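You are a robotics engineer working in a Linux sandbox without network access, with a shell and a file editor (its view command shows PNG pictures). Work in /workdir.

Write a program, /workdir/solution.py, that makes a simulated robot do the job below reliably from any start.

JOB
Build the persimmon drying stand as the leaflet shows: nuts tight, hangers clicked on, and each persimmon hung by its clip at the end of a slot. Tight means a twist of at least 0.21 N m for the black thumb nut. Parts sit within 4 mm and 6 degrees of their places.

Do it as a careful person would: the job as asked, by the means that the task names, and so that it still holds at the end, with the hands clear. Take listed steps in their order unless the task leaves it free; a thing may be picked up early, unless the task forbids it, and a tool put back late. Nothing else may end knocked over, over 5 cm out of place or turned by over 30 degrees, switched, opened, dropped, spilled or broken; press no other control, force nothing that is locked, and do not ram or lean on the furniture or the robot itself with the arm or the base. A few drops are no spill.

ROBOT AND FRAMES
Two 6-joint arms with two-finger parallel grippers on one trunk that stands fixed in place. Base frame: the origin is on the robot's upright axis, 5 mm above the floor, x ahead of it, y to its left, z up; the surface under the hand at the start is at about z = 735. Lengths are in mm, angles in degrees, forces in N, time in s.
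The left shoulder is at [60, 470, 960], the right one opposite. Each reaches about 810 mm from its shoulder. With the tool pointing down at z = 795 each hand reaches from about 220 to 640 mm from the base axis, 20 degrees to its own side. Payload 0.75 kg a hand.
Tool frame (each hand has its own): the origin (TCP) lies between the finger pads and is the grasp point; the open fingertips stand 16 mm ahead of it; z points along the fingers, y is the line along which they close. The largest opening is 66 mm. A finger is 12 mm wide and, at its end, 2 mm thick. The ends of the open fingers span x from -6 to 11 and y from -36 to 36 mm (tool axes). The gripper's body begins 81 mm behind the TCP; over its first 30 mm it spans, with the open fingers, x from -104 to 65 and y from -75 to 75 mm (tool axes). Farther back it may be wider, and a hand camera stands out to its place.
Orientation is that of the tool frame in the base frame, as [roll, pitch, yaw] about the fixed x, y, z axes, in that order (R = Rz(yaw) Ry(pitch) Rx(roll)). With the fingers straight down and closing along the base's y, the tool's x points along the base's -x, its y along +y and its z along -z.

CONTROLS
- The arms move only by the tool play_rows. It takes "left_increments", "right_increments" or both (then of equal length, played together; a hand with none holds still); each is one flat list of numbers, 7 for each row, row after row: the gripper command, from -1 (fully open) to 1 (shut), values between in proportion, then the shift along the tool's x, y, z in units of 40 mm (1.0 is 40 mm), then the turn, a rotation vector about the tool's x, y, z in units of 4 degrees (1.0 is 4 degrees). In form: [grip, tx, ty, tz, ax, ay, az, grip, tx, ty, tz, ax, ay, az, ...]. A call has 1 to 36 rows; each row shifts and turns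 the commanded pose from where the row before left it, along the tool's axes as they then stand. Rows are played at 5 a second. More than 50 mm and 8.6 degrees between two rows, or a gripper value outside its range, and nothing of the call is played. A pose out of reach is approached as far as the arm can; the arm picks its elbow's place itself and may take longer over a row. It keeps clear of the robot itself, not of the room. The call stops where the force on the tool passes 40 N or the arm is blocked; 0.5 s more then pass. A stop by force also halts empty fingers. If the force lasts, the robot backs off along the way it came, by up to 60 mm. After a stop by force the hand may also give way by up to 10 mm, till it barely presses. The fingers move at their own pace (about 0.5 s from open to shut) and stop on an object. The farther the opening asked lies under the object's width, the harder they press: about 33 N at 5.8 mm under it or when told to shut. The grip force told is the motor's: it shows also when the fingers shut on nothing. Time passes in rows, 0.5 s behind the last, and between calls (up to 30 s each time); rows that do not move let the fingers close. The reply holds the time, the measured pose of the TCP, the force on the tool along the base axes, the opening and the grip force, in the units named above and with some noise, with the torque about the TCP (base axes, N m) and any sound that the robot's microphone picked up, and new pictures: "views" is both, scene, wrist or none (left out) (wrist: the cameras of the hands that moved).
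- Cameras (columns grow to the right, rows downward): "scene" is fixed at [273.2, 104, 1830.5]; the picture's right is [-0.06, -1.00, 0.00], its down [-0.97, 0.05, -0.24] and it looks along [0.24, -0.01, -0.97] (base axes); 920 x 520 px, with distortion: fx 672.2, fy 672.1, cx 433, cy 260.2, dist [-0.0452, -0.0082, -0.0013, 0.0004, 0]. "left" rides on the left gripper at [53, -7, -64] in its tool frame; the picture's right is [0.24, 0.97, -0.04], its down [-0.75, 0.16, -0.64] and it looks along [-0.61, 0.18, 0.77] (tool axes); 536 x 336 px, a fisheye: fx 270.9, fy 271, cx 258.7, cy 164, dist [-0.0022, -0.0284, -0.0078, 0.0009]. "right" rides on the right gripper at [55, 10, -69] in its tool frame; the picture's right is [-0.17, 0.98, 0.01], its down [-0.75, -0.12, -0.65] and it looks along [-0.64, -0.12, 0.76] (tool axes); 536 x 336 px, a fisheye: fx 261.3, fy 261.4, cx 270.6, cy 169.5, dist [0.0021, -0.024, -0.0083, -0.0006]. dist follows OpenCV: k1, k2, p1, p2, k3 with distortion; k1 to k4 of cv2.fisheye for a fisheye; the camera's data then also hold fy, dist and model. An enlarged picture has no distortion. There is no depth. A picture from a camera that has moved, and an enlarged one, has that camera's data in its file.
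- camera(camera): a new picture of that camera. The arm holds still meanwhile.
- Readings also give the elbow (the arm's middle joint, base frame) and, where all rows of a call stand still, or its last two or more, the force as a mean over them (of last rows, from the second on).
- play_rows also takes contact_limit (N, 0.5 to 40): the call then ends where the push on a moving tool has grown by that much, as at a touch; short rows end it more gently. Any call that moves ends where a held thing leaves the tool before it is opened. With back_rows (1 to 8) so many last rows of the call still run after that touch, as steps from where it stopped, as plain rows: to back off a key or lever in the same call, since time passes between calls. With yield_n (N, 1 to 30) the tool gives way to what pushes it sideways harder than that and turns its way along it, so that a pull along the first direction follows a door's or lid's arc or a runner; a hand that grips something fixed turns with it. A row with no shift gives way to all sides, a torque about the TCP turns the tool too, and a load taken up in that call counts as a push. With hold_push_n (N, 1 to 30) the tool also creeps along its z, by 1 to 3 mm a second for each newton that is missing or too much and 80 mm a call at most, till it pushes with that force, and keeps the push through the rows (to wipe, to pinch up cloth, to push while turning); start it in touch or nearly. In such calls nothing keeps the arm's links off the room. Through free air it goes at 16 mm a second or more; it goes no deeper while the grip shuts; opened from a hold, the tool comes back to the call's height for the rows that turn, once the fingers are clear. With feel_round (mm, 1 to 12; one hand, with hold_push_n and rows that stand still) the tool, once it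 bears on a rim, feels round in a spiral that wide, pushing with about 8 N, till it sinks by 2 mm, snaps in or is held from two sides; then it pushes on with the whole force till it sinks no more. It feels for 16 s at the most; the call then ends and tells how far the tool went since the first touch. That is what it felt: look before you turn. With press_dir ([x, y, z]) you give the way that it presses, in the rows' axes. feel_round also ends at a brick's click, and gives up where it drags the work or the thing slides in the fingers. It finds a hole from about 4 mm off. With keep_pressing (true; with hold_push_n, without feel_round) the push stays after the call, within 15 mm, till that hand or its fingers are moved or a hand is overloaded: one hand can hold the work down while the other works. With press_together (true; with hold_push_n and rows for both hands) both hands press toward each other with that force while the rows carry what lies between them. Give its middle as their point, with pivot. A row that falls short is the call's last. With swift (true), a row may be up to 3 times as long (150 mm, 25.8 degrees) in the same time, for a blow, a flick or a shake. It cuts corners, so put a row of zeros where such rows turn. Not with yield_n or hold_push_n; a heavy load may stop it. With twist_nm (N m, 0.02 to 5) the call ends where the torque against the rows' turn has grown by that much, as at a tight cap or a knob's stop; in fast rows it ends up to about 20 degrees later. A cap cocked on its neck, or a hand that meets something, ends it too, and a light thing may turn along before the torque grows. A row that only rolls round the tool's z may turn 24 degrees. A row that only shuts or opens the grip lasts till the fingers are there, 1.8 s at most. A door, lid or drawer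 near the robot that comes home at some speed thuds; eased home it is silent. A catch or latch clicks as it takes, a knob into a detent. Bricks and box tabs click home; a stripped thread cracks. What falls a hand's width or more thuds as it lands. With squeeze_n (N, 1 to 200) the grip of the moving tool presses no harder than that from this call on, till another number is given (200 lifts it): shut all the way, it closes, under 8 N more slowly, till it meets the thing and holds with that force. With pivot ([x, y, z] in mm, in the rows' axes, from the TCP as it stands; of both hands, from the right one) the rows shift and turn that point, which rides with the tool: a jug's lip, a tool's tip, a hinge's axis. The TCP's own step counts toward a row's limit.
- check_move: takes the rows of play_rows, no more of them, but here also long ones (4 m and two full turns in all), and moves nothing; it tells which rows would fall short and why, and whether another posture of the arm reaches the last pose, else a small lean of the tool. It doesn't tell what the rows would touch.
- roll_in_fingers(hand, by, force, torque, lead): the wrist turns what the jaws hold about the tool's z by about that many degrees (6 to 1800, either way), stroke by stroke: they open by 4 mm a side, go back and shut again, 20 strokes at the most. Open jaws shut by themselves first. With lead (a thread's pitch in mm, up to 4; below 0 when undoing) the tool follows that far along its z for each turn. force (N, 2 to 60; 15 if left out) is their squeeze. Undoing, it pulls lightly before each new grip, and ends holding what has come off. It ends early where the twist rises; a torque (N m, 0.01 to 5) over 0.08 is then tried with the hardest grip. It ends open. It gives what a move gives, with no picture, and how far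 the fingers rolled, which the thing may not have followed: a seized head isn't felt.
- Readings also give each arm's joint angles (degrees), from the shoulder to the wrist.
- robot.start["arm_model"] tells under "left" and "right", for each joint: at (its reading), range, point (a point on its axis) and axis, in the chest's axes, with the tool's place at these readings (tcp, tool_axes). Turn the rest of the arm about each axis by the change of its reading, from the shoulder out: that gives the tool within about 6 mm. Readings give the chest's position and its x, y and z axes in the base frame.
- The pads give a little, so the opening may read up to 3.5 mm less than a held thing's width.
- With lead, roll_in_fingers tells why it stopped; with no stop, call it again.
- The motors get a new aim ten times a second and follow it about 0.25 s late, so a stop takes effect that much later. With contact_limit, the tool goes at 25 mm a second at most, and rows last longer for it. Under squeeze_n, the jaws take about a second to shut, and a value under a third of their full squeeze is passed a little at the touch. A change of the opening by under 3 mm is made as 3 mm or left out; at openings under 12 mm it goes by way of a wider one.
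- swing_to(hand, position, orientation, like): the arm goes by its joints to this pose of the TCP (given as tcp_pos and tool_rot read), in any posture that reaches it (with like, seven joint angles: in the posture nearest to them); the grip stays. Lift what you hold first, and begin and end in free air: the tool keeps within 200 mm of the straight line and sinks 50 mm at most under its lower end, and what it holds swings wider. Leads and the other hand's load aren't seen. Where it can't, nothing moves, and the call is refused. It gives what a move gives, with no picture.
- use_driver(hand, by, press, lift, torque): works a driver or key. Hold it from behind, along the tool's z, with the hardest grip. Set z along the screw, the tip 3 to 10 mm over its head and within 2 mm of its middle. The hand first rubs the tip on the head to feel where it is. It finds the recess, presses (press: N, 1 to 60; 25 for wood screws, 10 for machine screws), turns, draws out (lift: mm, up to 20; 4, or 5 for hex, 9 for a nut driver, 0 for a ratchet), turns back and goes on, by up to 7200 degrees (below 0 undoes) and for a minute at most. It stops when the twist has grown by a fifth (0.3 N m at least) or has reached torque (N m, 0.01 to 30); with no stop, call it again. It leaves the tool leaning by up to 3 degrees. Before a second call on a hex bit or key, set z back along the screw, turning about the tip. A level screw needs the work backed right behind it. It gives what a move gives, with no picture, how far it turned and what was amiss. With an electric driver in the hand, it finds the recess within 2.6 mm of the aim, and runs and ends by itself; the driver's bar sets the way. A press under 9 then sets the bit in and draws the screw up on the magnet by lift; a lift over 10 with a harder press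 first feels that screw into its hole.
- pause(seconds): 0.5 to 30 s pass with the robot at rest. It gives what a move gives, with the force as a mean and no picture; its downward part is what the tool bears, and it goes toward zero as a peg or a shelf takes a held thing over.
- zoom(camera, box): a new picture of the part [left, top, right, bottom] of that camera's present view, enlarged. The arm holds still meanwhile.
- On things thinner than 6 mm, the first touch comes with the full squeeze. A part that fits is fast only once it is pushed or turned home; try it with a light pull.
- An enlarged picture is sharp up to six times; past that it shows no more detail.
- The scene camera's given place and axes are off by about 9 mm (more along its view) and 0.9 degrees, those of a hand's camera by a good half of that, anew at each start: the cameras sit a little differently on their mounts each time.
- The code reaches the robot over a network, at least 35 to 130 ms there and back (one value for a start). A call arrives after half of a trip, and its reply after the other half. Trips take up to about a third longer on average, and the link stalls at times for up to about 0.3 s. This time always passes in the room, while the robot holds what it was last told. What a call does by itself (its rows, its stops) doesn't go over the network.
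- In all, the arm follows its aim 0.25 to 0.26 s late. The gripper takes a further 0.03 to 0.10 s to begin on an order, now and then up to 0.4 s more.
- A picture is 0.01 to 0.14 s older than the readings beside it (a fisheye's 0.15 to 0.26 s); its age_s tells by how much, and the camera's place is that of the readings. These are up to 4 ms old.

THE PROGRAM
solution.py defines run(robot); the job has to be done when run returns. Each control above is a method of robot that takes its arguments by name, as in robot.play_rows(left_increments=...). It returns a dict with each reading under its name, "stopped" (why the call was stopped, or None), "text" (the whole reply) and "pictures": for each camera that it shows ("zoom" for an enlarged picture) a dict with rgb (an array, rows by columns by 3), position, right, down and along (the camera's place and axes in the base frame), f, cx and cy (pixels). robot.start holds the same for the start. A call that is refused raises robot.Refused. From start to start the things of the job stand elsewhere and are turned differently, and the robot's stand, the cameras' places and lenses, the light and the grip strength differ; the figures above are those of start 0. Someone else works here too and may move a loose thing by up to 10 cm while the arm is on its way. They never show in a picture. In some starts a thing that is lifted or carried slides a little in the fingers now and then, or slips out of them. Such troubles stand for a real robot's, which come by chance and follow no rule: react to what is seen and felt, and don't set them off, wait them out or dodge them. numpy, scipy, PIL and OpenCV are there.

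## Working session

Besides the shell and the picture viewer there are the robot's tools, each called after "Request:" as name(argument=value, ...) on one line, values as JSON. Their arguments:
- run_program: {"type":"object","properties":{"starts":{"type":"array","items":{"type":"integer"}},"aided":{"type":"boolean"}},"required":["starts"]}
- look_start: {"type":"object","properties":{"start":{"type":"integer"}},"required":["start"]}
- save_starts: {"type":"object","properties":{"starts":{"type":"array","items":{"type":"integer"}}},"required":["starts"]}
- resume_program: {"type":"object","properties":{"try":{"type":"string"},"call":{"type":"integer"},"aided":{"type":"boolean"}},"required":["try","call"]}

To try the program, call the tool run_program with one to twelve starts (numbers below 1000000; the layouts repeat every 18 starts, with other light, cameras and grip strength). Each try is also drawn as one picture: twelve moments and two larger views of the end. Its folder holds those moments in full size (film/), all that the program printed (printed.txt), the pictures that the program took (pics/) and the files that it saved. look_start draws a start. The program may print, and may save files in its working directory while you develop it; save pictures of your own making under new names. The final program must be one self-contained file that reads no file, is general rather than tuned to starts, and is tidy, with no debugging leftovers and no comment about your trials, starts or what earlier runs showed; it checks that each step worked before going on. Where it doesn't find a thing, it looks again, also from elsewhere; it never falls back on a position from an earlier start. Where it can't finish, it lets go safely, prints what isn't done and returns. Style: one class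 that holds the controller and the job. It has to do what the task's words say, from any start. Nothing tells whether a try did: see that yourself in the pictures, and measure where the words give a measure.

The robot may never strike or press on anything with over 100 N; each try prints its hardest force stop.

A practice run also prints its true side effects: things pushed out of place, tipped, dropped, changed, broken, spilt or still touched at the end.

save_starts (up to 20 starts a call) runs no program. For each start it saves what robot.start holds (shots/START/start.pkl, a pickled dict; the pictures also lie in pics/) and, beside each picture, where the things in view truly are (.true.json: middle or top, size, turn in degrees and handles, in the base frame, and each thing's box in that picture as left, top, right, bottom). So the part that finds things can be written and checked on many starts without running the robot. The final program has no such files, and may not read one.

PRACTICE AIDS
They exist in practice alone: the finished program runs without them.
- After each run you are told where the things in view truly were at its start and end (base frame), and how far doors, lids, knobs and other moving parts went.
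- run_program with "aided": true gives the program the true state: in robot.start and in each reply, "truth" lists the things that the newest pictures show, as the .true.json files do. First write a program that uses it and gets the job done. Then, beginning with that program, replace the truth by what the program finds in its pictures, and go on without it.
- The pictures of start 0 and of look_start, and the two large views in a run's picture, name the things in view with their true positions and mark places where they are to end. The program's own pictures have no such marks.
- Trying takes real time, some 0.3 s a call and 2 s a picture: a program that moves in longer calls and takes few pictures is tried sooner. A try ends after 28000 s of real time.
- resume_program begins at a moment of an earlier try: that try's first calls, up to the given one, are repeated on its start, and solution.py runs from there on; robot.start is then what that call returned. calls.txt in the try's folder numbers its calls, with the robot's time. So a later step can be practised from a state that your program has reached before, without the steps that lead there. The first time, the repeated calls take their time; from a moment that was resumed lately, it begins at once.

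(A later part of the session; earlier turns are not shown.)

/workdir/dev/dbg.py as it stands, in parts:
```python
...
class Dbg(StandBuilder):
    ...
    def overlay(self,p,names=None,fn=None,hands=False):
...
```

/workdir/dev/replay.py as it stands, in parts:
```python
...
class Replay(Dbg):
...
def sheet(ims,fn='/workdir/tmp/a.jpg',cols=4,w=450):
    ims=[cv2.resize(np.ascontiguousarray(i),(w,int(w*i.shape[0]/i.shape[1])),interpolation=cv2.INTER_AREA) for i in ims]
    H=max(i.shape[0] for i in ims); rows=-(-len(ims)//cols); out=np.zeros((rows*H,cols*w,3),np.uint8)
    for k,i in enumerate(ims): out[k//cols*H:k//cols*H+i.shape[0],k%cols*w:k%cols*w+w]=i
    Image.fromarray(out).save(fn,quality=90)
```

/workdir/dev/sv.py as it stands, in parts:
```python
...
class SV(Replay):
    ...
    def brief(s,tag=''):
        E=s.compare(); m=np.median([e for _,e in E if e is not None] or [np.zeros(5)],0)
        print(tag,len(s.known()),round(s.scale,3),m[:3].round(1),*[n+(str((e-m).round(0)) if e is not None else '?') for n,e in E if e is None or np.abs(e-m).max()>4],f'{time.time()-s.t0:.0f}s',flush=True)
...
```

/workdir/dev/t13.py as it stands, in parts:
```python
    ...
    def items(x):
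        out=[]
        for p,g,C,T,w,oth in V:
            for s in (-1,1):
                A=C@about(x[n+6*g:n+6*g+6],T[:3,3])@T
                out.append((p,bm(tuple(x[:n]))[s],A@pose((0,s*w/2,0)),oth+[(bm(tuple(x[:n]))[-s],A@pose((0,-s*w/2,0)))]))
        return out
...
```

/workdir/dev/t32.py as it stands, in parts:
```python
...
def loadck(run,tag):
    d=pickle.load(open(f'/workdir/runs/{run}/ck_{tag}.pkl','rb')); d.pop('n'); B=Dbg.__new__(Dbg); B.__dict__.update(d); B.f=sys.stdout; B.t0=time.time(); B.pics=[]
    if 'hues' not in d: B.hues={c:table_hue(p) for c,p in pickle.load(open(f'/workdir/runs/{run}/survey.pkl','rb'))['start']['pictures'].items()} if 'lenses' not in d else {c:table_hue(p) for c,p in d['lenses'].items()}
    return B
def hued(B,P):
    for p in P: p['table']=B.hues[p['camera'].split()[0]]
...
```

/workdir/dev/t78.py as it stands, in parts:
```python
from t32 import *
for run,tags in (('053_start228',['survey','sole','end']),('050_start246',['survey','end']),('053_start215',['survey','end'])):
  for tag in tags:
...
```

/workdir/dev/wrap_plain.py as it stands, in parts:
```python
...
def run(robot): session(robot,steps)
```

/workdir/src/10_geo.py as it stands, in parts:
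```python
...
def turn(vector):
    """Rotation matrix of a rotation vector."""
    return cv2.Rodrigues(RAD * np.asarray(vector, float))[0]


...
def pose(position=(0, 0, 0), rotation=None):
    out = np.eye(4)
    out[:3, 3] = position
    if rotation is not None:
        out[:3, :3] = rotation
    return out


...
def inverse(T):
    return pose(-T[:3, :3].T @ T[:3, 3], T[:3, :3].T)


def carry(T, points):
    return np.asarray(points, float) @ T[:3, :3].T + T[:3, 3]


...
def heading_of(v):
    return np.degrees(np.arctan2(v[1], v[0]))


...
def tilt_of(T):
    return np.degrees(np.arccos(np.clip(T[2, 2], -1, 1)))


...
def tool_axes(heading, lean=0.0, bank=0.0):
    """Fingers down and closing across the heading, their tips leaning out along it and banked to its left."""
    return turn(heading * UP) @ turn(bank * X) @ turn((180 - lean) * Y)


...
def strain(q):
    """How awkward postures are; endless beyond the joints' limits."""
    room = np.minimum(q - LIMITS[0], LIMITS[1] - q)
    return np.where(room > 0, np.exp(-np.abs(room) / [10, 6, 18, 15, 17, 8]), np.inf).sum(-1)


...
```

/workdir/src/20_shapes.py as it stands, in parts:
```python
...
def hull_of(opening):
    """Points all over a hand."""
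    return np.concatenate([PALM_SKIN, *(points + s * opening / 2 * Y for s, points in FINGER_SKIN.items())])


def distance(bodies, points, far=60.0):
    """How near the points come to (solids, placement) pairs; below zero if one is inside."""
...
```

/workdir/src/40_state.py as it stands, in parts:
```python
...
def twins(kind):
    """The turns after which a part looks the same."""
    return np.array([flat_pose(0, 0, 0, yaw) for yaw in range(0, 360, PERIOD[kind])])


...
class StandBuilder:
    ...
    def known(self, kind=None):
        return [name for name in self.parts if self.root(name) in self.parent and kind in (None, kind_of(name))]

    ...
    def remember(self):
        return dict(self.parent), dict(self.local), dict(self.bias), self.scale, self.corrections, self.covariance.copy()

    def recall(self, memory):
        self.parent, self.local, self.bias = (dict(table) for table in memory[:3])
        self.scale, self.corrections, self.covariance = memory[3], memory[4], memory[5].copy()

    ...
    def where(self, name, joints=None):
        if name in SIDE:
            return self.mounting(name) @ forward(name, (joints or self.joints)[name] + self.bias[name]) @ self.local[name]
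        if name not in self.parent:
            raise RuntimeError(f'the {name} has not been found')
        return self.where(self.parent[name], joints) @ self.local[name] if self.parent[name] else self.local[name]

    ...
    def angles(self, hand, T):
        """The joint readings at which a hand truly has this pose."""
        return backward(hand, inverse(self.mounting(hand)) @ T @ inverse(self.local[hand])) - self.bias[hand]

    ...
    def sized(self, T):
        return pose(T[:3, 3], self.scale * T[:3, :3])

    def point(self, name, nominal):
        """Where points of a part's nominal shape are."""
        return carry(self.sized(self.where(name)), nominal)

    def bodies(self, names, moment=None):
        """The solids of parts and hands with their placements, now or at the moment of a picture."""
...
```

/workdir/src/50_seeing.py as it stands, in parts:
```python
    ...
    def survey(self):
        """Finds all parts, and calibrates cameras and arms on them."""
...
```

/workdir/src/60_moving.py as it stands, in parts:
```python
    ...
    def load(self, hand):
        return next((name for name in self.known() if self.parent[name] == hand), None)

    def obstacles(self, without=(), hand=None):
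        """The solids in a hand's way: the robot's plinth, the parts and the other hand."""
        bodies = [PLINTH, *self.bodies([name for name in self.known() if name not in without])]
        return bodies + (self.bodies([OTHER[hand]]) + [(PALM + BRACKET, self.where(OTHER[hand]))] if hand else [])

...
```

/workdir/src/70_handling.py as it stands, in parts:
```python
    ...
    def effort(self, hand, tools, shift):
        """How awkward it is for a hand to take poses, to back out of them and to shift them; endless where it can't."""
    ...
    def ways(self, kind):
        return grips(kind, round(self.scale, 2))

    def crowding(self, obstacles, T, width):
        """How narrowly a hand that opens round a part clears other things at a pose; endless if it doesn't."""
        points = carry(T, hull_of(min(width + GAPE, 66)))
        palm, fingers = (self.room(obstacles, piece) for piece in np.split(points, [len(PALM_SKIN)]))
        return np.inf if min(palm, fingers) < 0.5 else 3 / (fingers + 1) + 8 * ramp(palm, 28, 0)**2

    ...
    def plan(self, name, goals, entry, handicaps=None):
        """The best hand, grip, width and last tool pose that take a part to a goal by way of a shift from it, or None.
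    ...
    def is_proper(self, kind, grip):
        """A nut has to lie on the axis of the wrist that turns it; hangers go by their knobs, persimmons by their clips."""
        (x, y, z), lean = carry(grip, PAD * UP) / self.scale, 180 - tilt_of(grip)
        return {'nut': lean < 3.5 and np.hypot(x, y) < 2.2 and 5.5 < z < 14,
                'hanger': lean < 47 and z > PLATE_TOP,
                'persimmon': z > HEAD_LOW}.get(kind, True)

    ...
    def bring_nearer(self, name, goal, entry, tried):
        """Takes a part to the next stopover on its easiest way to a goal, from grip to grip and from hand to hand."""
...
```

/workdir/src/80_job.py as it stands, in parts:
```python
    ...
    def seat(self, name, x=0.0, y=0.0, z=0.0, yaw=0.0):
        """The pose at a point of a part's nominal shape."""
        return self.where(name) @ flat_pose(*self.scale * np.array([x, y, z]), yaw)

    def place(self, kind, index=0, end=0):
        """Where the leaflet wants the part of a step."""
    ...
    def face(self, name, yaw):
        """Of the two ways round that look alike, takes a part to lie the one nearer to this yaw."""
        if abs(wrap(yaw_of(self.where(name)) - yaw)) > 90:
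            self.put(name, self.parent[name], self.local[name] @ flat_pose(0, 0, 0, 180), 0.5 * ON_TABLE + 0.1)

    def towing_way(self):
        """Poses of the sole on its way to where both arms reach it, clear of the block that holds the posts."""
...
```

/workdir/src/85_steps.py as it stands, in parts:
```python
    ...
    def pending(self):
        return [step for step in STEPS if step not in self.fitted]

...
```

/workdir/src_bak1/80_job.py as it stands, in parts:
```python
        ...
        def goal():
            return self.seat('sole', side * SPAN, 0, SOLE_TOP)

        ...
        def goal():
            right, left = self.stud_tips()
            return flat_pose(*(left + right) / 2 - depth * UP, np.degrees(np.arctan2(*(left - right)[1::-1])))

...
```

```bash
cd /workdir/dev; cat sv.py; cat replay.py; cat ../src/30_vision.py
```

```text
"""Replay surveys: sv.py [-v] folders"""
from replay import *
class SV(Replay):
    def __init__(s,folder):
        s.D=pickle.load(open(folder+'/survey.pkl','rb')); s.i=0; Dbg.__init__(s,types.SimpleNamespace(start=s.D['start']),None); s.quiet=1
    def anchor(s,h): pass
    def refresh(s): pass
    def brief(s,tag=''):
        E=s.compare(); m=np.median([e for _,e in E if e is not None] or [np.zeros(5)],0)
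        print(tag,len(s.known()),round(s.scale,3),m[:3].round(1),*[n+(str((e-m).round(0)) if e is not None else '?') for n,e in E if e is None or np.abs(e-m).max()>4],f'{time.time()-s.t0:.0f}s',flush=True)
    def search_missing(s,p):
        super().search_missing(p)
        if s.verbose: s.brief('  sm')
    def fit(s,names,pics,*a,**k):
        q=super().fit(names,pics,*a,**k)
        if s.verbose and (len(names)>1 or names[0] in SIDE or k.get('within')): print(f"{len(names) if len(names)>1 else names[0][:3]}:{q:.2f}",end=' ')
        return q
if __name__=='__main__':
    for f in sys.argv[1:]:
        if f!='-v': B=SV(f); B.verbose='-v' in sys.argv; B.survey(); B.brief(f[-11:])
from dbg import *
class Replay(Dbg):
    verbose=True
    def __init__(self, folder):
        self.D=pickle.load(open(folder+'/data.pkl','rb')); self.i=0
        super().__init__(types.SimpleNamespace(start=self.D['start']),None)
    def swing(self,*a,**k): pass
    def grip(self,*a,**k): pass
    def snap(self,camera,*a,**k):
        P=self.D['pics']
        if P[self.i]['camera']!=camera+' camera':
            if camera=='scene': return []
            while P[self.i]['camera']!=camera+' camera': self.i+=1
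        p=P[self.i]; p['table']=self.hues[camera]; self.i+=1; self.joints=dict(p['joints']); self.drift(self.joints); self.pics.append(p); return [p]
def sheet(ims,fn='/workdir/tmp/a.jpg',cols=4,w=450):
    ims=[cv2.resize(np.ascontiguousarray(i),(w,int(w*i.shape[0]/i.shape[1])),interpolation=cv2.INTER_AREA) for i in ims]
    H=max(i.shape[0] for i in ims); rows=-(-len(ims)//cols); out=np.zeros((rows*H,cols*w,3),np.uint8)
    for k,i in enumerate(ims): out[k//cols*H:k//cols*H+i.shape[0],k%cols*w:k%cols*w+w]=i
    Image.fromarray(out).save(fn,quality=90)
# ------------------------------------------------------------------------------------------------- pictures

def camera_pose(picture):
    u, _, vt = np.linalg.svd(np.column_stack([picture['right'], picture['down'], picture['along']]))
    return pose(picture['position'], u @ vt)


def project(lens, points):
    """Pixels of points that are given in the camera's frame."""
    x, y, z = np.moveaxis(np.asarray(points, float), -1, 0)
    if lens.get('model') == 'fisheye':
        r = np.maximum(np.hypot(x, y), 1e-9)
        t = np.minimum(np.arctan2(r, z), 1.45)
        k = t * np.polyval([*lens['dist'][::-1], 1], t * t) / r
    else:
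        k = 1 / np.maximum(z, 1.0)
        if lens.get('model') == 'radial':
            r2 = np.minimum((x * x + y * y) * k * k, 1.5)
            k = k * (1 + lens['dist'][0] * r2 + lens['dist'][1] * r2 * r2)
    return np.stack([lens['cx'] + lens['f'] * k * x, lens['cy'] + lens.get('fy', lens['f']) * k * y], -1)


def in_view(lens, points, border=3):
    pixels, size = project(lens, points), np.array(lens['rgb'].shape[1::-1])
    return (points[..., 2] > 15) & (pixels > border).all(-1) & (pixels < size - 1 - border).all(-1)


def colours_at(picture, pixels, blur):
    """The picture's colours at an array of rows of pixels, blurred over about that many pixels."""
    level = 2**int(np.clip(np.round(np.log2(blur)), 0, 3))
    blurred, stride = picture.setdefault('blurred', {}), max(level // 2, 1)
    if level not in blurred:
        blurred[level] = cv2.GaussianBlur(picture['rgb'], (0, 0), 0.7 * level)[::stride, ::stride].copy()
    where = (pixels / stride).astype(np.float32)
    return cv2.remap(blurred[level], where, None, cv2.INTER_LINEAR, borderMode=cv2.BORDER_REPLICATE).astype(np.float32)


def hue_of(colours):
    """By what share green outweighs red, and blue."""
    r, g, b = np.moveaxis(colours, -1, 0)
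    return np.array([g - r, g - b]) / (r + g + b + 12)


def likeness(picture, colours, material):
    """How much colours look like a material, and not like the table."""
    over_red, over_blue = hue_of(colours)
    top = np.maximum(np.maximum(colours[..., 0], colours[..., 1]), colours[..., 2])
    light = top / picture['light']
    if material in (PALE, BROWN, ORANGE):
        return ramp(over_blue - over_red + 0.05 * (material == PALE), 0.04, 0.11) * ramp(over_red, 0.055, 0.015)
    if material == GREEN:
        return ramp(over_red, 0.06, 0.14) * ramp(over_blue - max(picture['table'][1], 0.02), 0.03, 0.11)
    if material == BLACK:
        grey = np.clip(0.8 * np.abs(picture['table']).max(), 0.01, 0.05)
        glossy = ramp(np.maximum(np.abs(over_red), np.abs(over_blue)), grey, 0.6 * grey) * ramp(light, 1.1, 0.9)
        return np.maximum(ramp(light, 0.62, 0.38) * ramp(np.abs(over_red), 0.3, 0.15), 0.8 * glossy)
    if material in (HOLE, FINGER):
        return ramp(light, 1.1, 0.5)
    if material == WHITE:
        return ramp(colours.min(-1) / (top + 1), 0.55, 0.75) * ramp(light, 0.2, 0.6)
    return np.ones_like(top)


def fitness(picture, before, after, sides):
    """How well the colours on the two sides of edges (a row for each edge) go with the materials expected there."""
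    out = np.ones(before.shape[:-1])
    for pair in np.unique(sides, axis=0):
        rows = (sides == pair).all(1)
        for (colours, own), (beyond, opposite) in permutations(zip((before[rows], after[rows]), pair)):
            if own == GREEN:  # its sheen may be no greener than the table
                over_red, over_blue = hue_of(colours)
                sheen = ramp(over_red, 0.02, 0.06) * ramp(over_blue, -0.01, 0.03)
                out[rows] *= 0.1 + 0.9 * np.maximum(likeness(picture, colours, own), 0.7 * sheen)
            elif own != AIR:
                out[rows] *= 0.1 + 0.9 * likeness(picture, colours, own)
            elif opposite == GREEN:  # shadows on a greenish table are green too, but less so
                as_green = ramp(hue_of(beyond)[1] - hue_of(colours)[1], 0.12, 0.04)
                out[rows] *= 1 - 0.55 * as_green * likeness(picture, colours, opposite)
            elif opposite not in (STEEL, WHITE):
                out[rows] *= 1 - 0.55 * likeness(picture, colours, opposite)
    return out


def contrast(before, after):
    step = ((after - before)**2).sum(-1) / ((before + after).sum(-1) * 2 / 3 + 16)
    return step / (step + 0.36)


def outline(picture, solids, T, scenery=None, spacing=3.0, most=300):
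    """Marks on a body's visible edges: the point, its pixel, the way across the edge and the materials on both sides."""
    eye, ends = np.linalg.inv(T)[:3, 3], []
    for s in solids:
        pairs = s['corners'][s['edges']]
        front = np.einsum('efk,ek->ef', s['normals'], eye - pairs[:, 0]) > 0
        sharp = (s['normals'][:, 0] * s['normals'][:, 1]).sum(1) < 0.6
        ends.append(pairs[(front[:, 0] != front[:, 1]) | (front.all(1) & sharp)])
    ends = np.concatenate(ends)
    seen = project(picture, carry(T, ends))
    count = np.clip(np.linalg.norm(seen[:, 1] - seen[:, 0], axis=1) / spacing, 1, 150).astype(int)
    edge = np.repeat(np.arange(len(ends)), count)
    way = ends[edge, 1] - ends[edge, 0]
    points = ends[edge, 0] + np.concatenate([(np.arange(n) + 0.5) / n for n in count])[:, None] * way
    keep = some_of(np.flatnonzero(in_view(picture, carry(T, points))), 3 * most)
    there, ahead = carry(T, points[keep]), carry(T, points[keep] + 0.1 * unit(way[keep]))
    pixels = project(picture, there)
    across = unit(project(picture, ahead) - pixels)[:, ::-1] * [1, -1]
    beside = np.concatenate([pixels - 0.1 * across, pixels + 0.1 * across]) - [picture['cx'], picture['cy']]
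    hits = cast(scenery or [(solids, T)], unit(np.column_stack([beside, np.full(len(beside), picture['f'])])))
    reach, normal, material = (a.reshape(2, len(there), *a.shape[1:]) for a in hits)
    if solids[0]['material'] == FINGER:
        material[material < FINGER] = AIR
    elif solids[0]['material'] != BLACK:
        material[(material == HIDDEN) & (reach > reach.min(0) + 3)] = AIR
    visible = (np.abs(reach.min(0) - np.linalg.norm(there, axis=1)) < 1) & (material != HIDDEN).all(0)
    visible &= ~((material == FINGER).any(0) & (material == BLACK).any(0))
    differs = (material[0] != material[1]) | (np.abs(reach[0] - reach[1]) > 2) | ((normal[0] * normal[1]).sum(1) < 0.8)
    keep = some_of(np.flatnonzero(visible & differs), most)
    return dict(points=there[keep], pixels=pixels[keep], across=across[keep], sides=material[:, keep].T)


def some_of(items, most):
    return items[np.linspace(0, len(items) - 1, min(most, len(items))).astype(int)]


def edges_near(picture, marks, span):
    """For each mark the five likeliest edges within a span of pixels across it: their offsets and strengths."""
    coarse = max(1.0, span / 14)
    offsets = coarse * np.arange(-span / coarse - 3.5, span / coarse + 3.6, 0.5)
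    at = marks['pixels'][:, None] + offsets[:, None] * marks['across'][:, None]
    along = coarse * marks['across'][:, None, ::-1] * [1, -1]
    line = sum(colours_at(picture, at + k * along, coarse) for k in (-1.2, 0, 1.2)) / 3
    step = np.linalg.norm(line[:, 8:-4] - line[:, 4:-8], axis=2)
    left, middle, right = step[:, :-2], step[:, 1:-1], step[:, 2:]
    peak = (middle >= left) & (middle > right)
    where = offsets[7:-7] + peak * coarse * 0.25 * (left - right) / np.minimum(left - 2 * middle + right, -1e-6)
    strength = peak * contrast(line[:, 5:-9], line[:, 9:-5])
    strength *= fitness(picture, line[:, 2:-12], line[:, 12:-2], marks['sides'])
    best = np.argsort(-strength, axis=1)[:, :5]
    return np.take_along_axis(where, best, 1), np.take_along_axis(strength, best, 1)


def match_edges(slopes, where, strength, weight, wide, narrow, starts):
    """Finds the state, with a unit normal prior, that moves the marks onto edges.

    The tolerance of each mark shrinks from wide to narrow. Gives the best state that any of the starts leads to,
    its information matrix and how well each mark is met.
    """
    states, trust = starts, weight * np.minimum(1, 2 * strength.max(1))
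    for t in np.linspace(0, 1.2, 11):
        sigma = wide * (narrow / wide)**min(t, 1)
        share = strength * np.exp(-0.5 * ((where - (states @ slopes.T)[..., None]) / sigma[:, None])**2)
        total = share.sum(2)
        pull = slopes.T * (trust * total / (total + 0.15) / sigma**2)[:, None]
        information = pull @ slopes + np.eye(slopes.shape[1])
        states = np.linalg.solve(information, pull @ ((share * where).sum(2) / (total + 1e-9))[..., None])[..., 0]
    met = (strength * np.exp(-0.5 * ((where - (states @ slopes.T)[..., None]) / (1.7 * narrow[:, None]))**2)).max(2)
    best = np.argmax(met @ weight / weight.sum() - 0.004 * (states**2).sum(1))
    return states[best], information[best], met[best]
```

```bash
cd /workdir/dev; cat > t79.py <<'E'
"""survey replay with per-picture trace"""
from sv import *
class T(SV):
    verbose=False
    def fit(s,names,pics,*a,**k):
        b=s.corrections.copy(); q=Replay.fit(s,names,pics,*a,**k)
        if len(names)>1 or names[0] in SIDE:
            h=pics[-1]['camera'].split()[0]; h=h if h in SIDE else 'right'
            print(len(names),len(pics),pics[-1]['camera'][0],f'{q:.2f}',round(s.scale,3),s.where('table')[2,3].round(1),rr(s.bias[h]),rr(s.local[h+' shoulder'][:3,3]-SHOULDER[h]),rr(s.local[h+' camera'][:3,3]))
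        return q
def rr(v,n=1): return '['+' '.join(f'{x:.{n}f}' for x in np.ravel(v))+']'
B=T(sys.argv[1]); B.survey(); B.brief()
o=[]
for p in B.pics:
    m=B.remember(); o.append(f"{p['camera'][0]}{Replay.fit(B,B.known(),[p],within=3,least=0):.2f}"); B.recall(m)
print(*o)
sheet([B.overlay(p) for p in B.pics if p['camera'][0]=='r'],cols=4,w=400)
E
python t79.py ../runs/053_start228
```

```text
1 1 l 0.77 0.951 738.0 [0.0 0.0 0.0 0.0 0.0 0.0] [0.0 0.0 0.0] [40.6 -6.1 -63.4]
16 1 l 0.79 0.962 739.9 [0.0 0.0 0.0 1.5 -0.8 0.9] [0.0 0.1 -0.3] [40.6 -6.1 -63.3]
1 1 l 0.73 0.962 739.8 [0.0 0.0 0.0 1.5 -0.8 0.9] [0.0 0.1 -0.3] [40.6 -6.2 -63.3]
16 1 l 0.92 0.963 737.9 [-1.0 -0.0 0.2 2.9 -1.0 -1.4] [-0.3 0.1 0.0] [40.6 -6.1 -63.3]
16 1 l 0.89 0.961 740.6 [-1.1 -0.2 0.1 3.0 -0.3 -1.7] [-0.0 1.0 -0.4] [40.7 -6.0 -63.3]
16 1 l 0.70 0.955 742.0 [-1.3 -0.1 0.1 3.1 -0.2 -1.8] [-0.2 1.3 -0.6] [40.7 -6.0 -63.3]
16 1 l 0.87 0.954 741.4 [-1.3 -0.2 0.2 3.1 -0.2 -1.8] [-0.4 1.3 -0.5] [40.7 -6.1 -63.2]
16 1 l 0.86 0.954 741.1 [-1.3 -0.2 0.2 3.1 -0.2 -1.8] [-0.4 0.8 -0.4] [40.7 -6.1 -63.2]
16 1 l 0.78 0.954 741.1 [-1.3 -0.2 0.2 3.1 -0.2 -1.8] [-2.0 0.9 -0.5] [40.7 -6.1 -63.2]
16 1 l 0.87 0.954 740.9 [-1.3 -0.2 0.2 3.2 -0.2 -1.9] [-2.2 0.9 -0.4] [40.8 -6.1 -63.2]
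1 1 r 0.54 0.954 740.9 [0.0 0.0 0.0 0.0 0.0 0.0] [0.0 0.0 0.0] [43.8 5.9 -76.5]
16 1 r 0.65 0.954 741.9 [1.1 0.4 0.2 -3.2 -0.3 -1.9] [-0.8 4.0 -1.1] [43.8 6.1 -76.5]
1 1 r 0.00 0.954 741.9 [1.1 0.4 0.2 -3.2 -0.3 -1.9] [-0.8 4.0 -1.1] [43.8 6.1 -76.5]
16 1 r 0.57 0.956 742.0 [1.2 0.3 0.7 -5.0 -0.2 -0.8] [-1.2 6.4 -1.5] [43.7 5.8 -76.6]
16 1 r 0.00 0.956 742.0 [1.2 0.3 0.7 -5.0 -0.2 -0.8] [-1.2 6.4 -1.5] [43.7 5.8 -76.6]
16 1 r 0.78 0.955 741.9 [0.9 0.3 0.9 -5.3 -0.2 -1.0] [-0.9 8.3 -1.4] [43.9 5.7 -76.5]
16 1 r 0.54 0.956 742.1 [1.1 0.5 0.1 -5.5 0.9 -1.0] [0.2 7.4 -1.4] [44.6 6.0 -75.8]
16 1 r 0.00 0.956 742.1 [1.1 0.5 0.1 -5.5 0.9 -1.0] [0.2 7.4 -1.4] [44.6 6.0 -75.8]
16 1 r 0.71 0.957 741.9 [0.8 0.5 0.1 -5.2 0.4 -1.7] [-1.7 7.1 -1.7] [44.6 6.1 -75.8]
16 1 r 0.52 0.958 742.4 [0.5 0.3 -0.5 -5.2 1.0 -2.0] [-2.8 6.8 -2.7] [44.8 5.9 -75.6]
16 1 s 0.74 0.957 741.7 [0.5 0.3 -0.3 -5.2 0.8 -2.0] [-2.6 8.3 -3.3] [44.8 5.9 -75.6]
18 27 r 0.74 0.948 739.4 [0.8 -0.4 0.3 -3.6 0.5 -2.4] [-1.9 3.5 1.0] [39.3 9.1 -62.2]
 16 0.948 [  0.1 -12.6  -1.6] persimmon 4[4. 2. 0. 0. 0.] persimmon 5[ 5.  0. -0.  0.  0.] 44s
s0.80 s0.80 s0.84 s0.88 s0.84 s0.87 s0.87 l0.85 l0.80 l0.88 l0.90 l0.88 l0.81 l0.87 l0.85 l0.80 l0.87 r0.84 r0.78 r0.74 r0.75 r0.00 r0.84 r0.82 r0.80 r0.78 r0.79
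```

View /workdir/tmp/a.jpg

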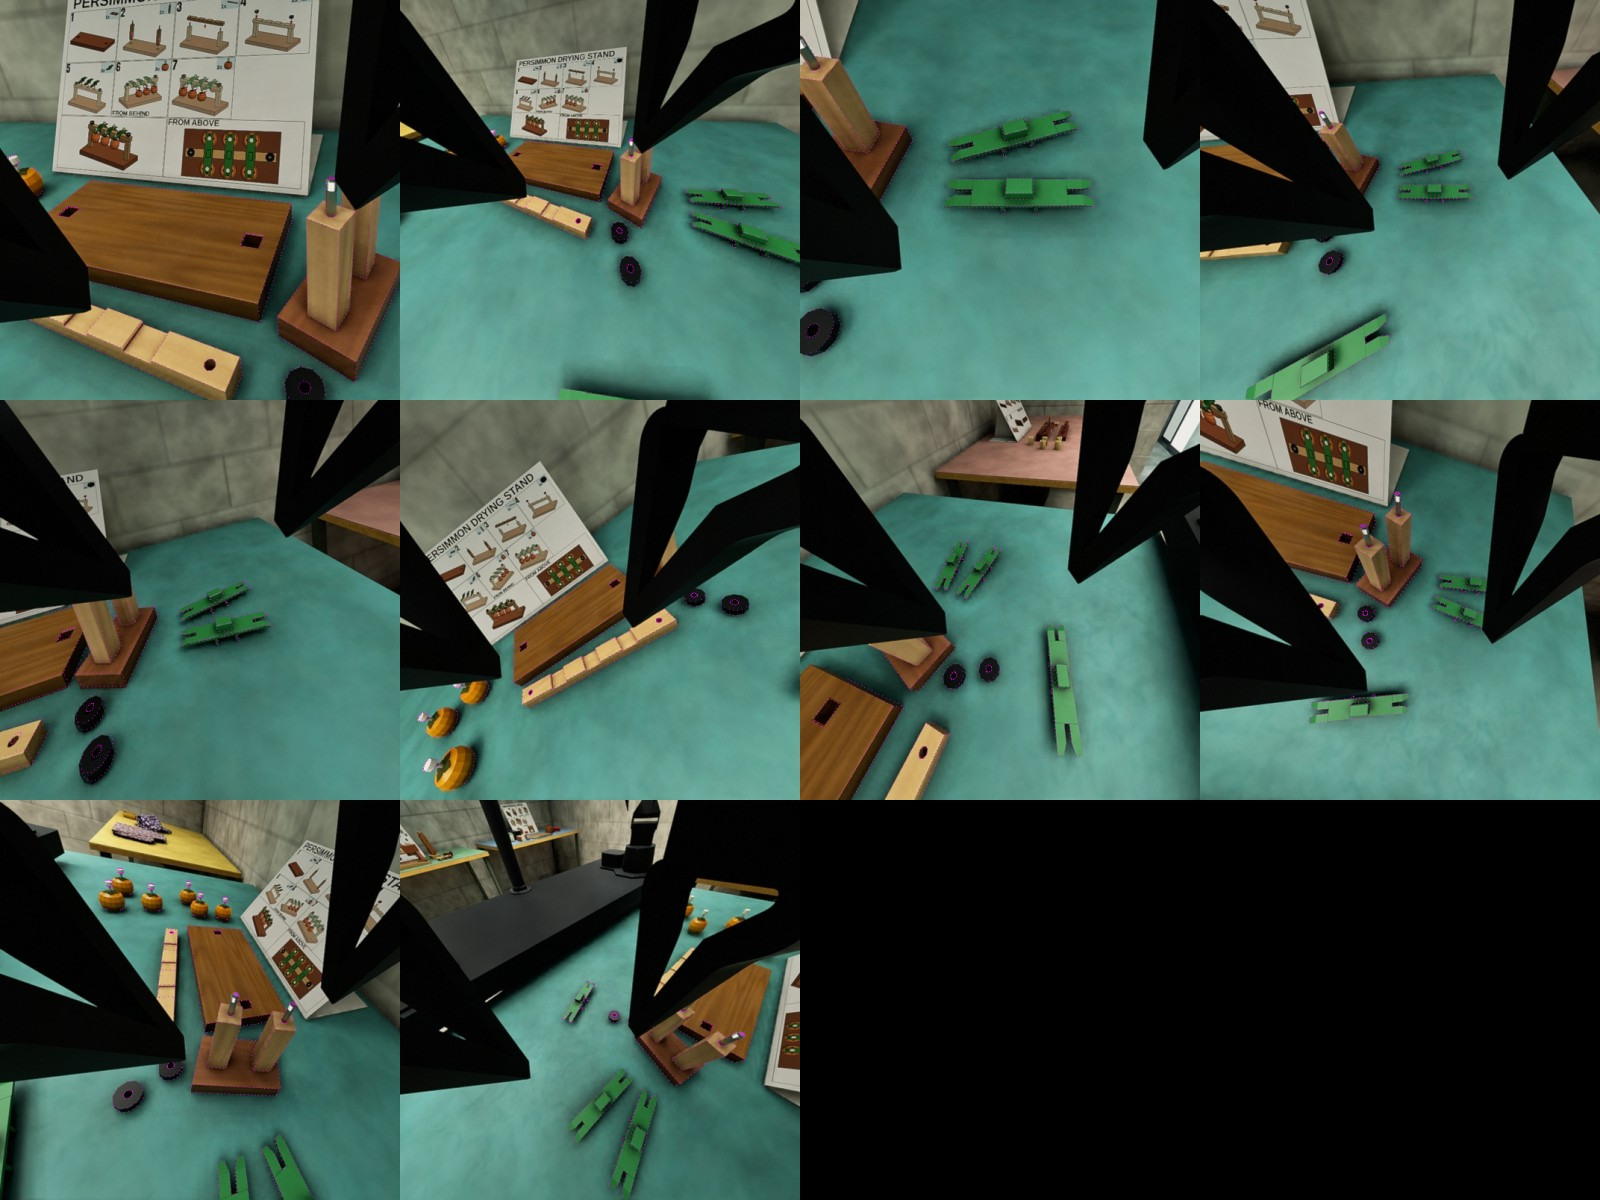

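```bash
cd /workdir/dev; cat > t80.py <<'E'
"""finger fits on logged surveys"""
from t32 import *
from multiprocessing import Pool
def one(run):
    E=loadck(run,'end'); D=pickle.load(open(f'/workdir/runs/{run}/survey.pkl','rb')); hued(E,D['pics']); out=''
    for h in SIDE:
        P=[p for p in D['pics'] if p['camera'].startswith(h)][:10]; out+=f'{run[4:]} {h[0]} '
        for k,sel in enumerate((P[:1],P[2:3],[P[0],P[2]],P)):
            B=Dbg(types.SimpleNamespace(start=D['start']),None); B.quiet=1; ref=E.local[h+' camera'][:3,3]
            if not k: out+=rr(B.local[h+' camera'][:3,3]-ref,0)
            q=B.fit([h],sel,least=0); out+=f'  {q:.2f}/{np.linalg.norm(B.local[h+" camera"][:3,3]-ref):.1f}'
        out+='    '
    return out
if __name__=='__main__':
    runs=[f.split('/')[-2] for f in sorted(glob.glob('/workdir/runs/05[013]*/survey.pkl'))]
    for o in Pool(2).map(one,runs): print(o)
E
time python t80.py
```

```text
start209 l [1 -3 -4]  0.77/0.3  0.71/0.3  0.74/0.3  0.73/0.3    start209 r [2 1 -6]  0.69/0.5  0.80/0.4  0.75/0.4  0.75/0.3    
start211 l [-2 3 2]  0.71/0.4  0.59/0.3  0.66/0.3  0.65/0.7    start211 r [3 -3 -0]  0.72/0.6  0.74/0.5  0.73/0.5  0.67/0.5    
start223 l [-0 -1 -0]  0.56/0.3  0.73/0.4  0.65/0.4  0.67/0.6    start223 r [6 3 -7]  0.75/0.4  0.74/0.3  0.75/0.4  0.74/0.4    
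start240 l [1 -7 1]  0.68/0.5  0.82/0.4  0.76/0.5  0.78/0.4    start240 r [4 -2 -6]  0.72/0.2  0.76/0.2  0.75/0.4  0.76/0.4    
start246 l [-0 3 -2]  0.67/0.4  0.74/0.3  0.71/0.4  0.77/0.3    start246 r [-0 3 -4]  0.72/0.3  0.70/0.2  0.72/0.3  0.75/0.3    
start247 l [0 3 3]  0.75/0.8  0.73/0.6  0.74/0.7  0.76/0.4    start247 r [-1 1 1]  0.79/0.3  0.78/0.4  0.79/0.3  0.76/0.3    
start250 l [2 1 7]  0.64/0.3  0.67/0.3  0.66/0.4  0.68/0.5    start250 r [-7 -6 4]  0.60/0.6  0.67/0.4  0.64/0.6  0.68/0.7    
start257 l [-4 -1 7]  0.72/0.2  0.76/0.2  0.75/0.2  0.73/0.4    start257 r [3 1 -4]  0.78/0.5  0.75/0.4  0.77/0.5  0.78/0.4    
start219 l [-4 -2 4]  0.68/0.9  0.75/0.7  0.72/0.7  0.75/0.6    start219 r [-2 6 -4]  0.65/0.4  0.73/0.4  0.69/0.4  0.76/0.4    
start234 l [1 -1 8]  0.75/0.3  0.68/0.4  0.72/0.3  0.77/0.4    start234 r [1 -3 0]  0.70/0.1  0.74/0.2  0.73/0.3  0.76/0.3    
start242 l [-6 -3 2]  0.73/0.2  0.75/0.3  0.74/0.3  0.76/0.3    start242 r [1 5 -4]  0.65/0.6  0.82/0.6  0.74/0.6  0.76/0.4    
start243 l [2 -4 9]  0.71/0.2  0.74/0.2  0.73/0.2  0.77/0.4    start243 r [-5 -1 -1]  0.65/0.1  0.81/0.1  0.74/0.2  0.74/0.3    
start253 l [-2 -1 3]  0.67/0.5  0.73/0.6  0.70/0.5  0.69/0.5    start253 r [-1 3 -0]  0.76/1.0  0.69/0.9  0.72/0.8  0.70/0.6    
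start254 l [8 -5 -4]  0.72/0.7  0.80/0.5  0.76/0.7  0.76/0.4    start254 r [7 2 2]  0.69/0.4  0.77/0.4  0.74/0.4  0.74/0.4    
start256 l [8 5 -1]  0.69/0.7  0.78/0.4  0.74/0.6  0.74/0.5    start256 r [5 4 4]  0.48/0.7  0.68/0.6  0.58/0.6  0.69/0.5    
start32 l [5 -1 -0]  0.86/0.5  0.73/0.3  0.80/0.4  0.70/0.5    start32 r [7 -1 -9]  0.68/0.3  0.70/0.3  0.70/0.3  0.67/0.3    
start213 l [-1 3 2]  0.66/0.6  0.66/0.5  0.66/0.5  0.65/0.4    start213 r [2 1 2]  0.61/0.2  0.71/0.3  0.66/0.4  0.67/0.4    
start215 l [6 -7 3]  0.65/0.6  0.77/0.5  0.72/0.4  0.75/0.3    start215 r [4 -1 0]  0.70/0.2  0.77/0.2  0.74/0.3  0.73/0.4    
start224 l [-1 2 -4]  0.67/0.7  0.72/0.6  0.70/0.6  0.74/0.4    start224 r [4 -1 -4]  0.68/0.6  0.85/0.5  0.77/0.6  0.74/0.4    
start228 l [9 -1 -5]  0.77/0.4  0.73/0.3  0.75/0.4  0.75/0.3    start228 r [8 2 -2]  0.54/11.2  0.74/4.2  0.68/4.2  0.72/4.3    
start236 l [-3 -5 2]  0.67/0.8  0.67/0.6  0.67/0.7  0.67/0.5    start236 r [-2 -8 6]  0.70/0.5  0.71/0.4  0.71/0.6  0.66/0.6    
start237 l [8 -4 -6]  0.69/0.6  0.75/0.5  0.73/0.5  0.75/0.3    start237 r [0 -5 -3]  0.71/0.6  0.74/0.3  0.73/0.5  0.74/0.5    
start244 l [3 -2 1]  0.76/0.3  0.73/0.3  0.75/0.4  0.78/0.4    start244 r [6 -7 6]  0.57/3.7  0.82/0.5  0.74/0.6  0.75/0.5    
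start248 l [-5 3 1]  0.71/0.5  0.62/0.8  0.67/0.4  0.69/0.4    start248 r [-0 -1 1]  0.73/0.5  0.69/0.5  0.71/0.5  0.68/0.3    
real	0m16.448s
user	0m30.768s
sys	0m0.880s
```

```bash
cd /workdir/dev; cat > t81.py <<'E'
from t32 import *
from multiprocessing import Pool
def one(run):
    B=loadck(run,'survey'); B.quiet=1; D=pickle.load(open(f'/workdir/runs/{run}/survey.pkl','rb')); hued(B,D['pics']); out=run[9:]
    for h in SIDE:
        P=[p for p in D['pics'] if p['camera'].startswith(h)][:10]; m=B.remember(); out+=f' {B.fit(B.known(),P,within=3,least=0):.2f}'; B.recall(m)
    return out
if __name__=='__main__':
    runs=[f.split('/')[-2] for f in sorted(glob.glob('/workdir/runs/05[013]*/survey.pkl'))]
    print(*Pool(2).map(one,runs),sep=' | ')
E
time python t81.py; cd ..; for r in 224 228 215; do echo; echo == $r; grep -B7 -A9 -m1 "is askew" runs/053_start$r/log.txt | grep -v -E "CK|refreshed" | cut -c1-210; done
```

```text
209 0.81 0.76 | 211 0.72 0.75 | 223 0.80 0.78 | 240 0.83 0.76 | 246 0.84 0.79 | 247 0.85 0.79 | 250 0.75 0.69 | 257 0.81 0.77 | 219 0.84 0.79 | 234 0.82 0.81 | 242 0.86 0.82 | 243 0.83 0.79 | 253 0.84 0.77 | 254 0.80 0.78 | 256 0.83 0.79 | 32 0.76 0.71 | 213 0.83 0.80 | 215 0.85 0.75 | 224 0.87 0.78 | 228 0.84 0.00 | 236 0.82 0.77 | 237 0.79 0.77 | 244 0.82 0.80 | 248 0.82 0.79

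== 224
[ 688   568] GRASP nut 1 right lean 0 w 29.07 [381 -205 742]
nut 1@103r:0.62 nut 1@103r:0.00 [ 696   580] look nut 1 d[-0.7 -0.6 0.0]0.1 e[4.4 0.2 -1.7 -0.2 0.0]
[ 707   589] settle 7 [-1.0 0.2 -6.1] [-0.4 0.2 0.6] 0.59
nut 1@104r:0.83 nut 1@104r:0.00 [ 712   593] look nut 1 d[-2.4 0.1 -0.4]0.4 e[4.7 0.4 -0.7 1.6 0.1]
nut 1@105r:0.89 post 2@105r:0.00 post 2@105r:0.00 beam@105r:0.91 [ 723   606] look nut 1 d[-0.2 0.1 0.2]0.3 e[4.4 0.3 -1.5 1.3 -0.5] beam d[0.0 0.0 -0.0]0.0 e[4.7 0.2 -1.4 0.2 0.2]
nut 1@106r,107l:0.89 post 2@106r,107l:0.82 post 2@106r,107l:0.00 beam@106r,107l:0.90 [ 726   608] look nut 1 d[-0.1 -0.0 0.1]0.2 e[4.6 0.4 -1.6 1.4 -0.8] post 2 d[0.0 -0.0 0.0]0.0 e[3.2 1.0 -1.1 0.4 0.1] beam d
[ 729   611] creep 4 [0.2 0.2 0.1] 0.08
[ 729   611] TROUBLE start_nut the nut 1 is askew in the fingers
[ 742   622] LOAD nut 1 True [-0.0 0.1 0.1] tilt 0.38 [4.6 0.8 -1.1 1.4 0.4]
[ 765   628] TROUBLE start_nut the nut 1 cannot be moved
[ 784   644] LOAD nut 1 True [0.1 -0.2 0.4] tilt 0.08 [4.5 1.5 -2.7 1.1 0.1]
nut 1@128r:0.87 [ 827   667] look nut 1 d[0.0 0.0 -0.0]0.3 e[5.1 0.4 -3.1 0.5 0.4]
[ 832   672] settle 3 [-1.8 -2.8 -7.0] [-0.9 0.4 -0.5] 0.32

== 228
[1341  1073] GRASP nut 2 right lean 0 w 27.07 [380 -219 735]
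nut 2@180r:0.66 nut 2@180r:0.00 [1352  1090] look nut 2 d[-3.2 -2.1 0.0]0.1 e[-4.3 -8.5 -6.2 -0.3 0.0]
[1355  1094] settle 2 [0.9 1.8 -4.3] [-0.3 0.3 0.5] 0.29
nut 2@181r:0.45 nut 2@181r:0.00 [1359  1099] look nut 2 d[0.4 -1.1 -2.2]1.1 e[-5.1 -8.4 -3.9 -1.6 1.2]
nut 2@182r:0.70 nut 2@182r:0.00 post 1@182r:0.00 post 1@182r:0.00 beam@182r:0.89 [1375  1116] look nut 2 d[1.2 -0.0 -0.7]1.3 e[0.2 -4.7 -5.7 -2.3 -0.3] beam d[0.1 -0.0 -0.0]0.0 e[0.5 -4.7 -5.6 0.0 0.1]
nut 2@183r,184l:0.82 nut 2@183r,184l:0.00 post 1@183r,184l:0.76 post 1@183r,184l:0.00 beam@183r,184l:0.87 [1380  1118] look nut 2 d[0.0 0.0 -0.3]0.3 e[-0.5 -5.0 -5.2 -1.3 -0.6] post 1 d[0.0 -0.0 0.1]0.1 e[-0.0 
[1383  1122] creep 4 [0.4 0.0 0.2] 0.14
[1383  1122] TROUBLE start_nut the nut 2 is askew in the fingers
[1395  1131] LOAD nut 2 True [0.2 0.1 -0.8] tilt 0.41 [1.2 -4.2 -5.4 -1.6 0.4]
[1413  1136] TROUBLE start_nut the nut 2 cannot be moved
[1427  1151] LOAD nut 2 True [-0.2 -0.4 -0.2] tilt 0.47 [1.4 -3.9 -5.7 -1.4 0.5]
[1445  1156] TROUBLE start_nut the nut 2 cannot be moved

== 215
[1661  1451] SWING left [0.0 -0.7 1.1 -0.2 -0.7 -0.0] 36
nut 1@230l:0.73 nut 1@230l:0.00 [1661  1451] look nut 1 d[-0.1 0.3 0.0]0.2 e[1.2 -0.5 -0.1 0.1 0.3]
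[1663  1454] settle 1 [1.8 -2.0 -2.7] [-0.5 0.7 -0.3] 0.48
nut 1@231l:0.85 nut 1@231l:0.00 [1667  1458] look nut 1 d[-1.6 0.3 -0.2]0.9 e[2.2 -0.2 0.4 6.3 0.2]
nut 1@232l:0.83 nut 1@232l:0.00 post 1@232l:0.00 post 1@232l:0.00 beam@232l:0.90 [1678  1471] look nut 1 d[-0.6 0.0 0.0]1.0 e[1.8 -1.0 0.1 8.7 0.4] beam d[-0.0 -0.0 -0.0]0.0 e[2.3 -0.9 -0.4 0.5 0.1]
nut 1@233l,234r:0.82 nut 1@233l,234r:0.00 post 1@233l,234r:0.86 post 1@233l,234r:0.00 beam@233l,234r:0.80 beam@233l,234r:0.00 [1682  1473] look nut 1 d[-0.2 -0.0 0.3]1.0 e[2.1 -0.9 -0.4 7.8 -0.4] post 1 d[-0.0 
[1685  1477] creep 4 [-0.1 0.7 -0.3] 0.48
[1685  1477] TROUBLE start_nut the nut 1 is askew in the fingers
[1703  1491] LOAD nut 1 True [0.3 -0.0 2.4] tilt 0.09 [2.1 -1.4 -0.5 5.8 0.1]
nut 1@245l:0.77 nut 1@245l:0.00 [1731  1510] look nut 1 d[-0.1 0.0 0.2]1.0 e[1.6 -0.8 0.3 4.3 0.1]
[1733  1514] settle 1 [0.7 -0.5 -4.4] [-0.4 0.1 -0.9] 0.34
nut 1@246l,247r,248s:0.75 nut 1@246l,247r,248s:0.00 [1737  1518] look nut 1 d[-0.0 -0.2 -0.9]2.1 e[1.5 -0.5 0.2 3.4 0.6]
[1737  1518] GRASP nut 1 left lean 0 w 29.93 [509 216 733]
nut 1@249l:0.78 nut 1@249l:0.00 [1740  1521] look nut 1 d[0.0 -0.1 -0.1]1.8 e[1.5 -0.6 0.0 1.7 0.4]
[1742  1526] settle 2 [1.5 0.3 -3.5] [-0.6 0.0 -0.3] 0.36
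real	0m38.372s
user	1m13.901s
sys	0m0.622s
```

```bash
cd /workdir/dev; grep -A1 "cannot be moved" ../runs/053_start224/log.txt | grep CK; cat > t82.py <<'E'
from t32 import *
B=loadck('053_start224',sys.argv[1]); B.setbacks=1; name='nut 1'; step=('nut',-1); goal=B.place(*step); entry=29*UP
print(rr(carry(inverse(B.local[name]),PAD*UP)/B.scale), B.joints['right'])
def sd(name,choices,parent='table'):
    pl,h=choices[0]; print(len(pl),np.isfinite(h).sum(),np.sort(h)[:3]); print(B.plan(name,pl,LIFT,h) is not None)
B.set_down=sd
B.bring_nearer(name,goal,entry,[B.point(name,SKINS['nut'])])
tools,widths,costs=B.ways('nut'); ends=goal@twins('nut')[:,None]@tools; last=np.array([B.effort(h,ends,entry) for h in SIDE])
pr=[B.is_proper('nut',t) for t in tools]; holding=np.where(pr,last.min(1),np.inf); print(np.isfinite(holding).sum(1))
print([B.crowding(B.obstacles([name]),ends[last[i,:,j].argmin(),j],widths[j]) for i,j in np.argwhere(np.isfinite(holding))][:30:3])
print([(n,B.parent[n],rr(B.where(n)[:3,3],0)) for n in B.known('nut')],B.pending()[0])
E
python t82.py $(grep -A1 "cannot be moved" ../runs/053_start224/log.txt | grep -o "trouble[0-9]*" | head -1)
```

```text
[ 765   628] CK trouble368 368
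[-1.2 1.7 4.5] [  49.84   16.8    81.26   -0.53   83.8  -127.11]
700 700 [6.54 6.63 6.64]
False
[ 0 30]
[np.float64(0.5425143540082303), np.float64(0.5425143540082303), np.float64(0.5425143540082303), np.float64(0.5425143540082303), np.float64(0.3508815592070065), np.float64(0.3508815592070065), np.float64(0.3508815592070065), np.float64(0.603772773186529), np.float64(0.603772773186529), np.float64(0.603772773186529)]
[('nut 1', 'right', '[347 -135 970]'), ('nut 2', 'table', '[488 57 741]')] ('nut', -1)
```

```bash
cd /workdir/dev; cat > t83.py <<'E'
from t32 import *
from multiprocessing import Pool
def one(run):
    B=loadck(run,'survey'); B.setbacks=0; B.face('sole',90); way=B.towing_way()
    left, right = (np.linalg.norm(B.point('sole', (side * SPAN, 0, 0)) - SHOULDER[hand]) for hand, side in SIDE.items())
    s=1 if left<right else -1; hand='right' if s>0 else 'left'
    B.put('beam','sole',inverse(B.where('sole'))@B.seat('sole',20*s,40,SOLE_TOP,40*s)); obstacles=B.obstacles(['sole']); hull=hull_of(0); out=f'{run} {hand} d{max(left,right):.0f}'
    for extra in (-14,-10,-6,0,8,16):
        o=[]
        for roll, skew in product(range(-180, 180, 30), range(-45, 46, 15)):
            poses = []
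            for T in way[::3]:
                mouth = carry(B.sized(T), (SIDE[hand] * SPAN, 0, SOLE_TOP)); v = mouth - SHOULDER[hand]
                lean = np.interp(np.linalg.norm(v[:2]), (520, 670, 760), (extra, 31 + extra, 60))
                axes = tool_axes(heading_of(v) + skew, lean) @ turn(roll * UP)
                poses.append(pose(mouth, axes) @ pose((-2.5, 0, 12 * np.cos(RAD * lean) - TIP)))
            st=strain(B.angles(hand,np.array(poses))).max()
            if not np.isfinite(st): continue
            room = min(B.room(obstacles, carry(T, hull)) for T in (poses[0], poses[0] @ BACK_OFF))
            room = min(room, *(B.room(B.obstacles(['sole', 'beam']), carry(T, hull)) for T in poses[1::1]),distance(B.bodies(['sole']),carry(poses[0],PALM_SKIN)))
            o.append((round(room),-round(st,1),roll,skew,round(180-tilt_of(poses[0]))))
        out+='\n   '+' '.join('lean%d room%d st%.1f r%d k%d |'%(q[4],q[0],-q[1],q[2],q[3]) for q in sorted(o)[::-1][:4])
    return out
for o in Pool(2).map(one,['053_start215','053_start248','050_start246','053_start224','053_start237']): print(o)
E
time python t83.py
```

```text
053_start215 right d735
   
   
   lean36 room-5 st1.6 r-180 k-15 | lean36 room-6 st1.4 r-30 k0 | lean36 room-7 st1.4 r0 k0 | lean36 room-8 st1.3 r120 k0 |
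   lean40 room0 st1.2 r-90 k-15 | lean40 room-2 st1.2 r-120 k-15 | lean40 room-3 st1.2 r-60 k-15 | lean40 room-6 st1.2 r0 k-15 |
   lean46 room0 st1.0 r-90 k-15 | lean46 room-1 st1.0 r-60 k-15 | lean46 room-3 st1.0 r-120 k-15 | lean46 room-5 st1.0 r-30 k-15 |
   lean51 room4 st1.5 r-60 k-30 | lean51 room3 st1.4 r0 k-30 | lean51 room3 st1.4 r-120 k-30 | lean51 room3 st1.5 r-90 k-30 |
053_start248 right d726
   
   
   lean34 room-5 st1.5 r150 k0 | lean34 room-7 st1.4 r-120 k0 | lean34 room-9 st1.5 r90 k0 | lean34 room-10 st1.7 r120 k-15 |
   lean38 room-5 st1.1 r30 k-15 | lean38 room-5 st1.2 r120 k-15 | lean38 room-7 st1.1 r-90 k-15 | lean38 room-7 st1.1 r-150 k-15 |
   lean44 room-1 st1.4 r-90 k-30 | lean44 room-2 st0.9 r30 k-15 | lean44 room-2 st0.9 r-150 k-15 | lean44 room-2 st1.3 r30 k-30 |
   lean50 room-1 st1.1 r-120 k-30 | lean50 room-1 st1.2 r-90 k-30 | lean50 room-2 st1.0 r30 k-15 | lean50 room-2 st1.1 r30 k-30 |
050_start246 right d708
   
   lean22 room-7 st1.5 r-90 k0 | lean22 room-7 st1.6 r-60 k0 | lean22 room-7 st1.7 r-150 k-15 | lean22 room-8 st1.4 r-120 k0 |
   lean26 room-3 st1.0 r-60 k-15 | lean26 room-5 st1.0 r120 k-15 | lean26 room-5 st1.5 r-180 k-30 | lean26 room-6 st1.0 r-90 k-15 |
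   lean32 room2 st0.9 r-120 k-30 | lean32 room1 st0.9 r-90 k-30 | lean32 room0 st0.9 r-60 k-30 | lean32 room-2 st0.9 r-30 k-30 |
   lean40 room10 st1.5 r-90 k-45 | lean40 room9 st1.5 r-60 k-45 | lean40 room7 st1.5 r-30 k-45 | lean40 room6 st1.4 r-120 k-45 |
   lean47 room12 st1.1 r-60 k-45 | lean47 room11 st1.1 r-120 k-45 | lean47 room10 st1.1 r-90 k-45 | lean47 room8 st1.1 r0 k-45 |
053_start224 right d742
   
   lean38 room-8 st1.6 r-120 k0 | lean38 room-11 st1.6 r-150 k0 | lean38 room-11 st1.7 r150 k0 | lean38 room-12 st1.6 r120 k0 |
   lean40 room0 st1.2 r-180 k-15 | lean40 room0 st1.3 r0 k-15 | lean40 room-1 st1.3 r-30 k-15 | lean40 room-2 st1.2 r-150 k-15 |
   lean44 room-2 st1.1 r0 k-15 | lean44 room-2 st1.1 r-30 k-15 | lean44 room-2 st1.1 r-60 k-15 | lean44 room-2 st1.1 r-90 k-15 |
   lean48 room0 st1.5 r-180 k-30 | lean48 room0 st1.6 r0 k-30 | lean48 room-1 st1.5 r30 k-30 | lean48 room-1 st1.5 r-150 k-30 |
   lean53 room0 st1.3 r30 k-30 | lean53 room0 st1.4 r0 k-30 | lean53 room0 st1.4 r-120 k-30 | lean53 room-1 st1.4 r-90 k-30 |
053_start237 left d746
   
   lean39 room12 st1.7 r150 k0 | lean39 room1 st1.7 r-150 k0 |
   lean41 room12 st1.1 r-120 k0 | lean41 room12 st1.2 r150 k0 | lean41 room12 st1.2 r-30 k0 | lean41 room12 st1.3 r150 k15 |
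   lean45 room13 st1.1 r-120 k0 | lean45 room11 st1.2 r0 k15 | lean45 room11 st1.2 r-30 k-15 | lean45 room10 st1.1 r-30 k0 |
   lean49 room8 st1.1 r-90 k15 | lean49 room7 st1.1 r0 k15 | lean49 room4 st1.1 r120 k15 | lean49 room4 st1.1 r60 k15 |
   lean53 room2 st1.1 r0 k15 | lean53 room2 st1.2 r-60 k15 | lean53 room2 st1.5 r0 k30 | lean53 room1 st1.2 r120 k15 |
real	0m16.629s
user	0m30.115s
sys	0m0.056s
```

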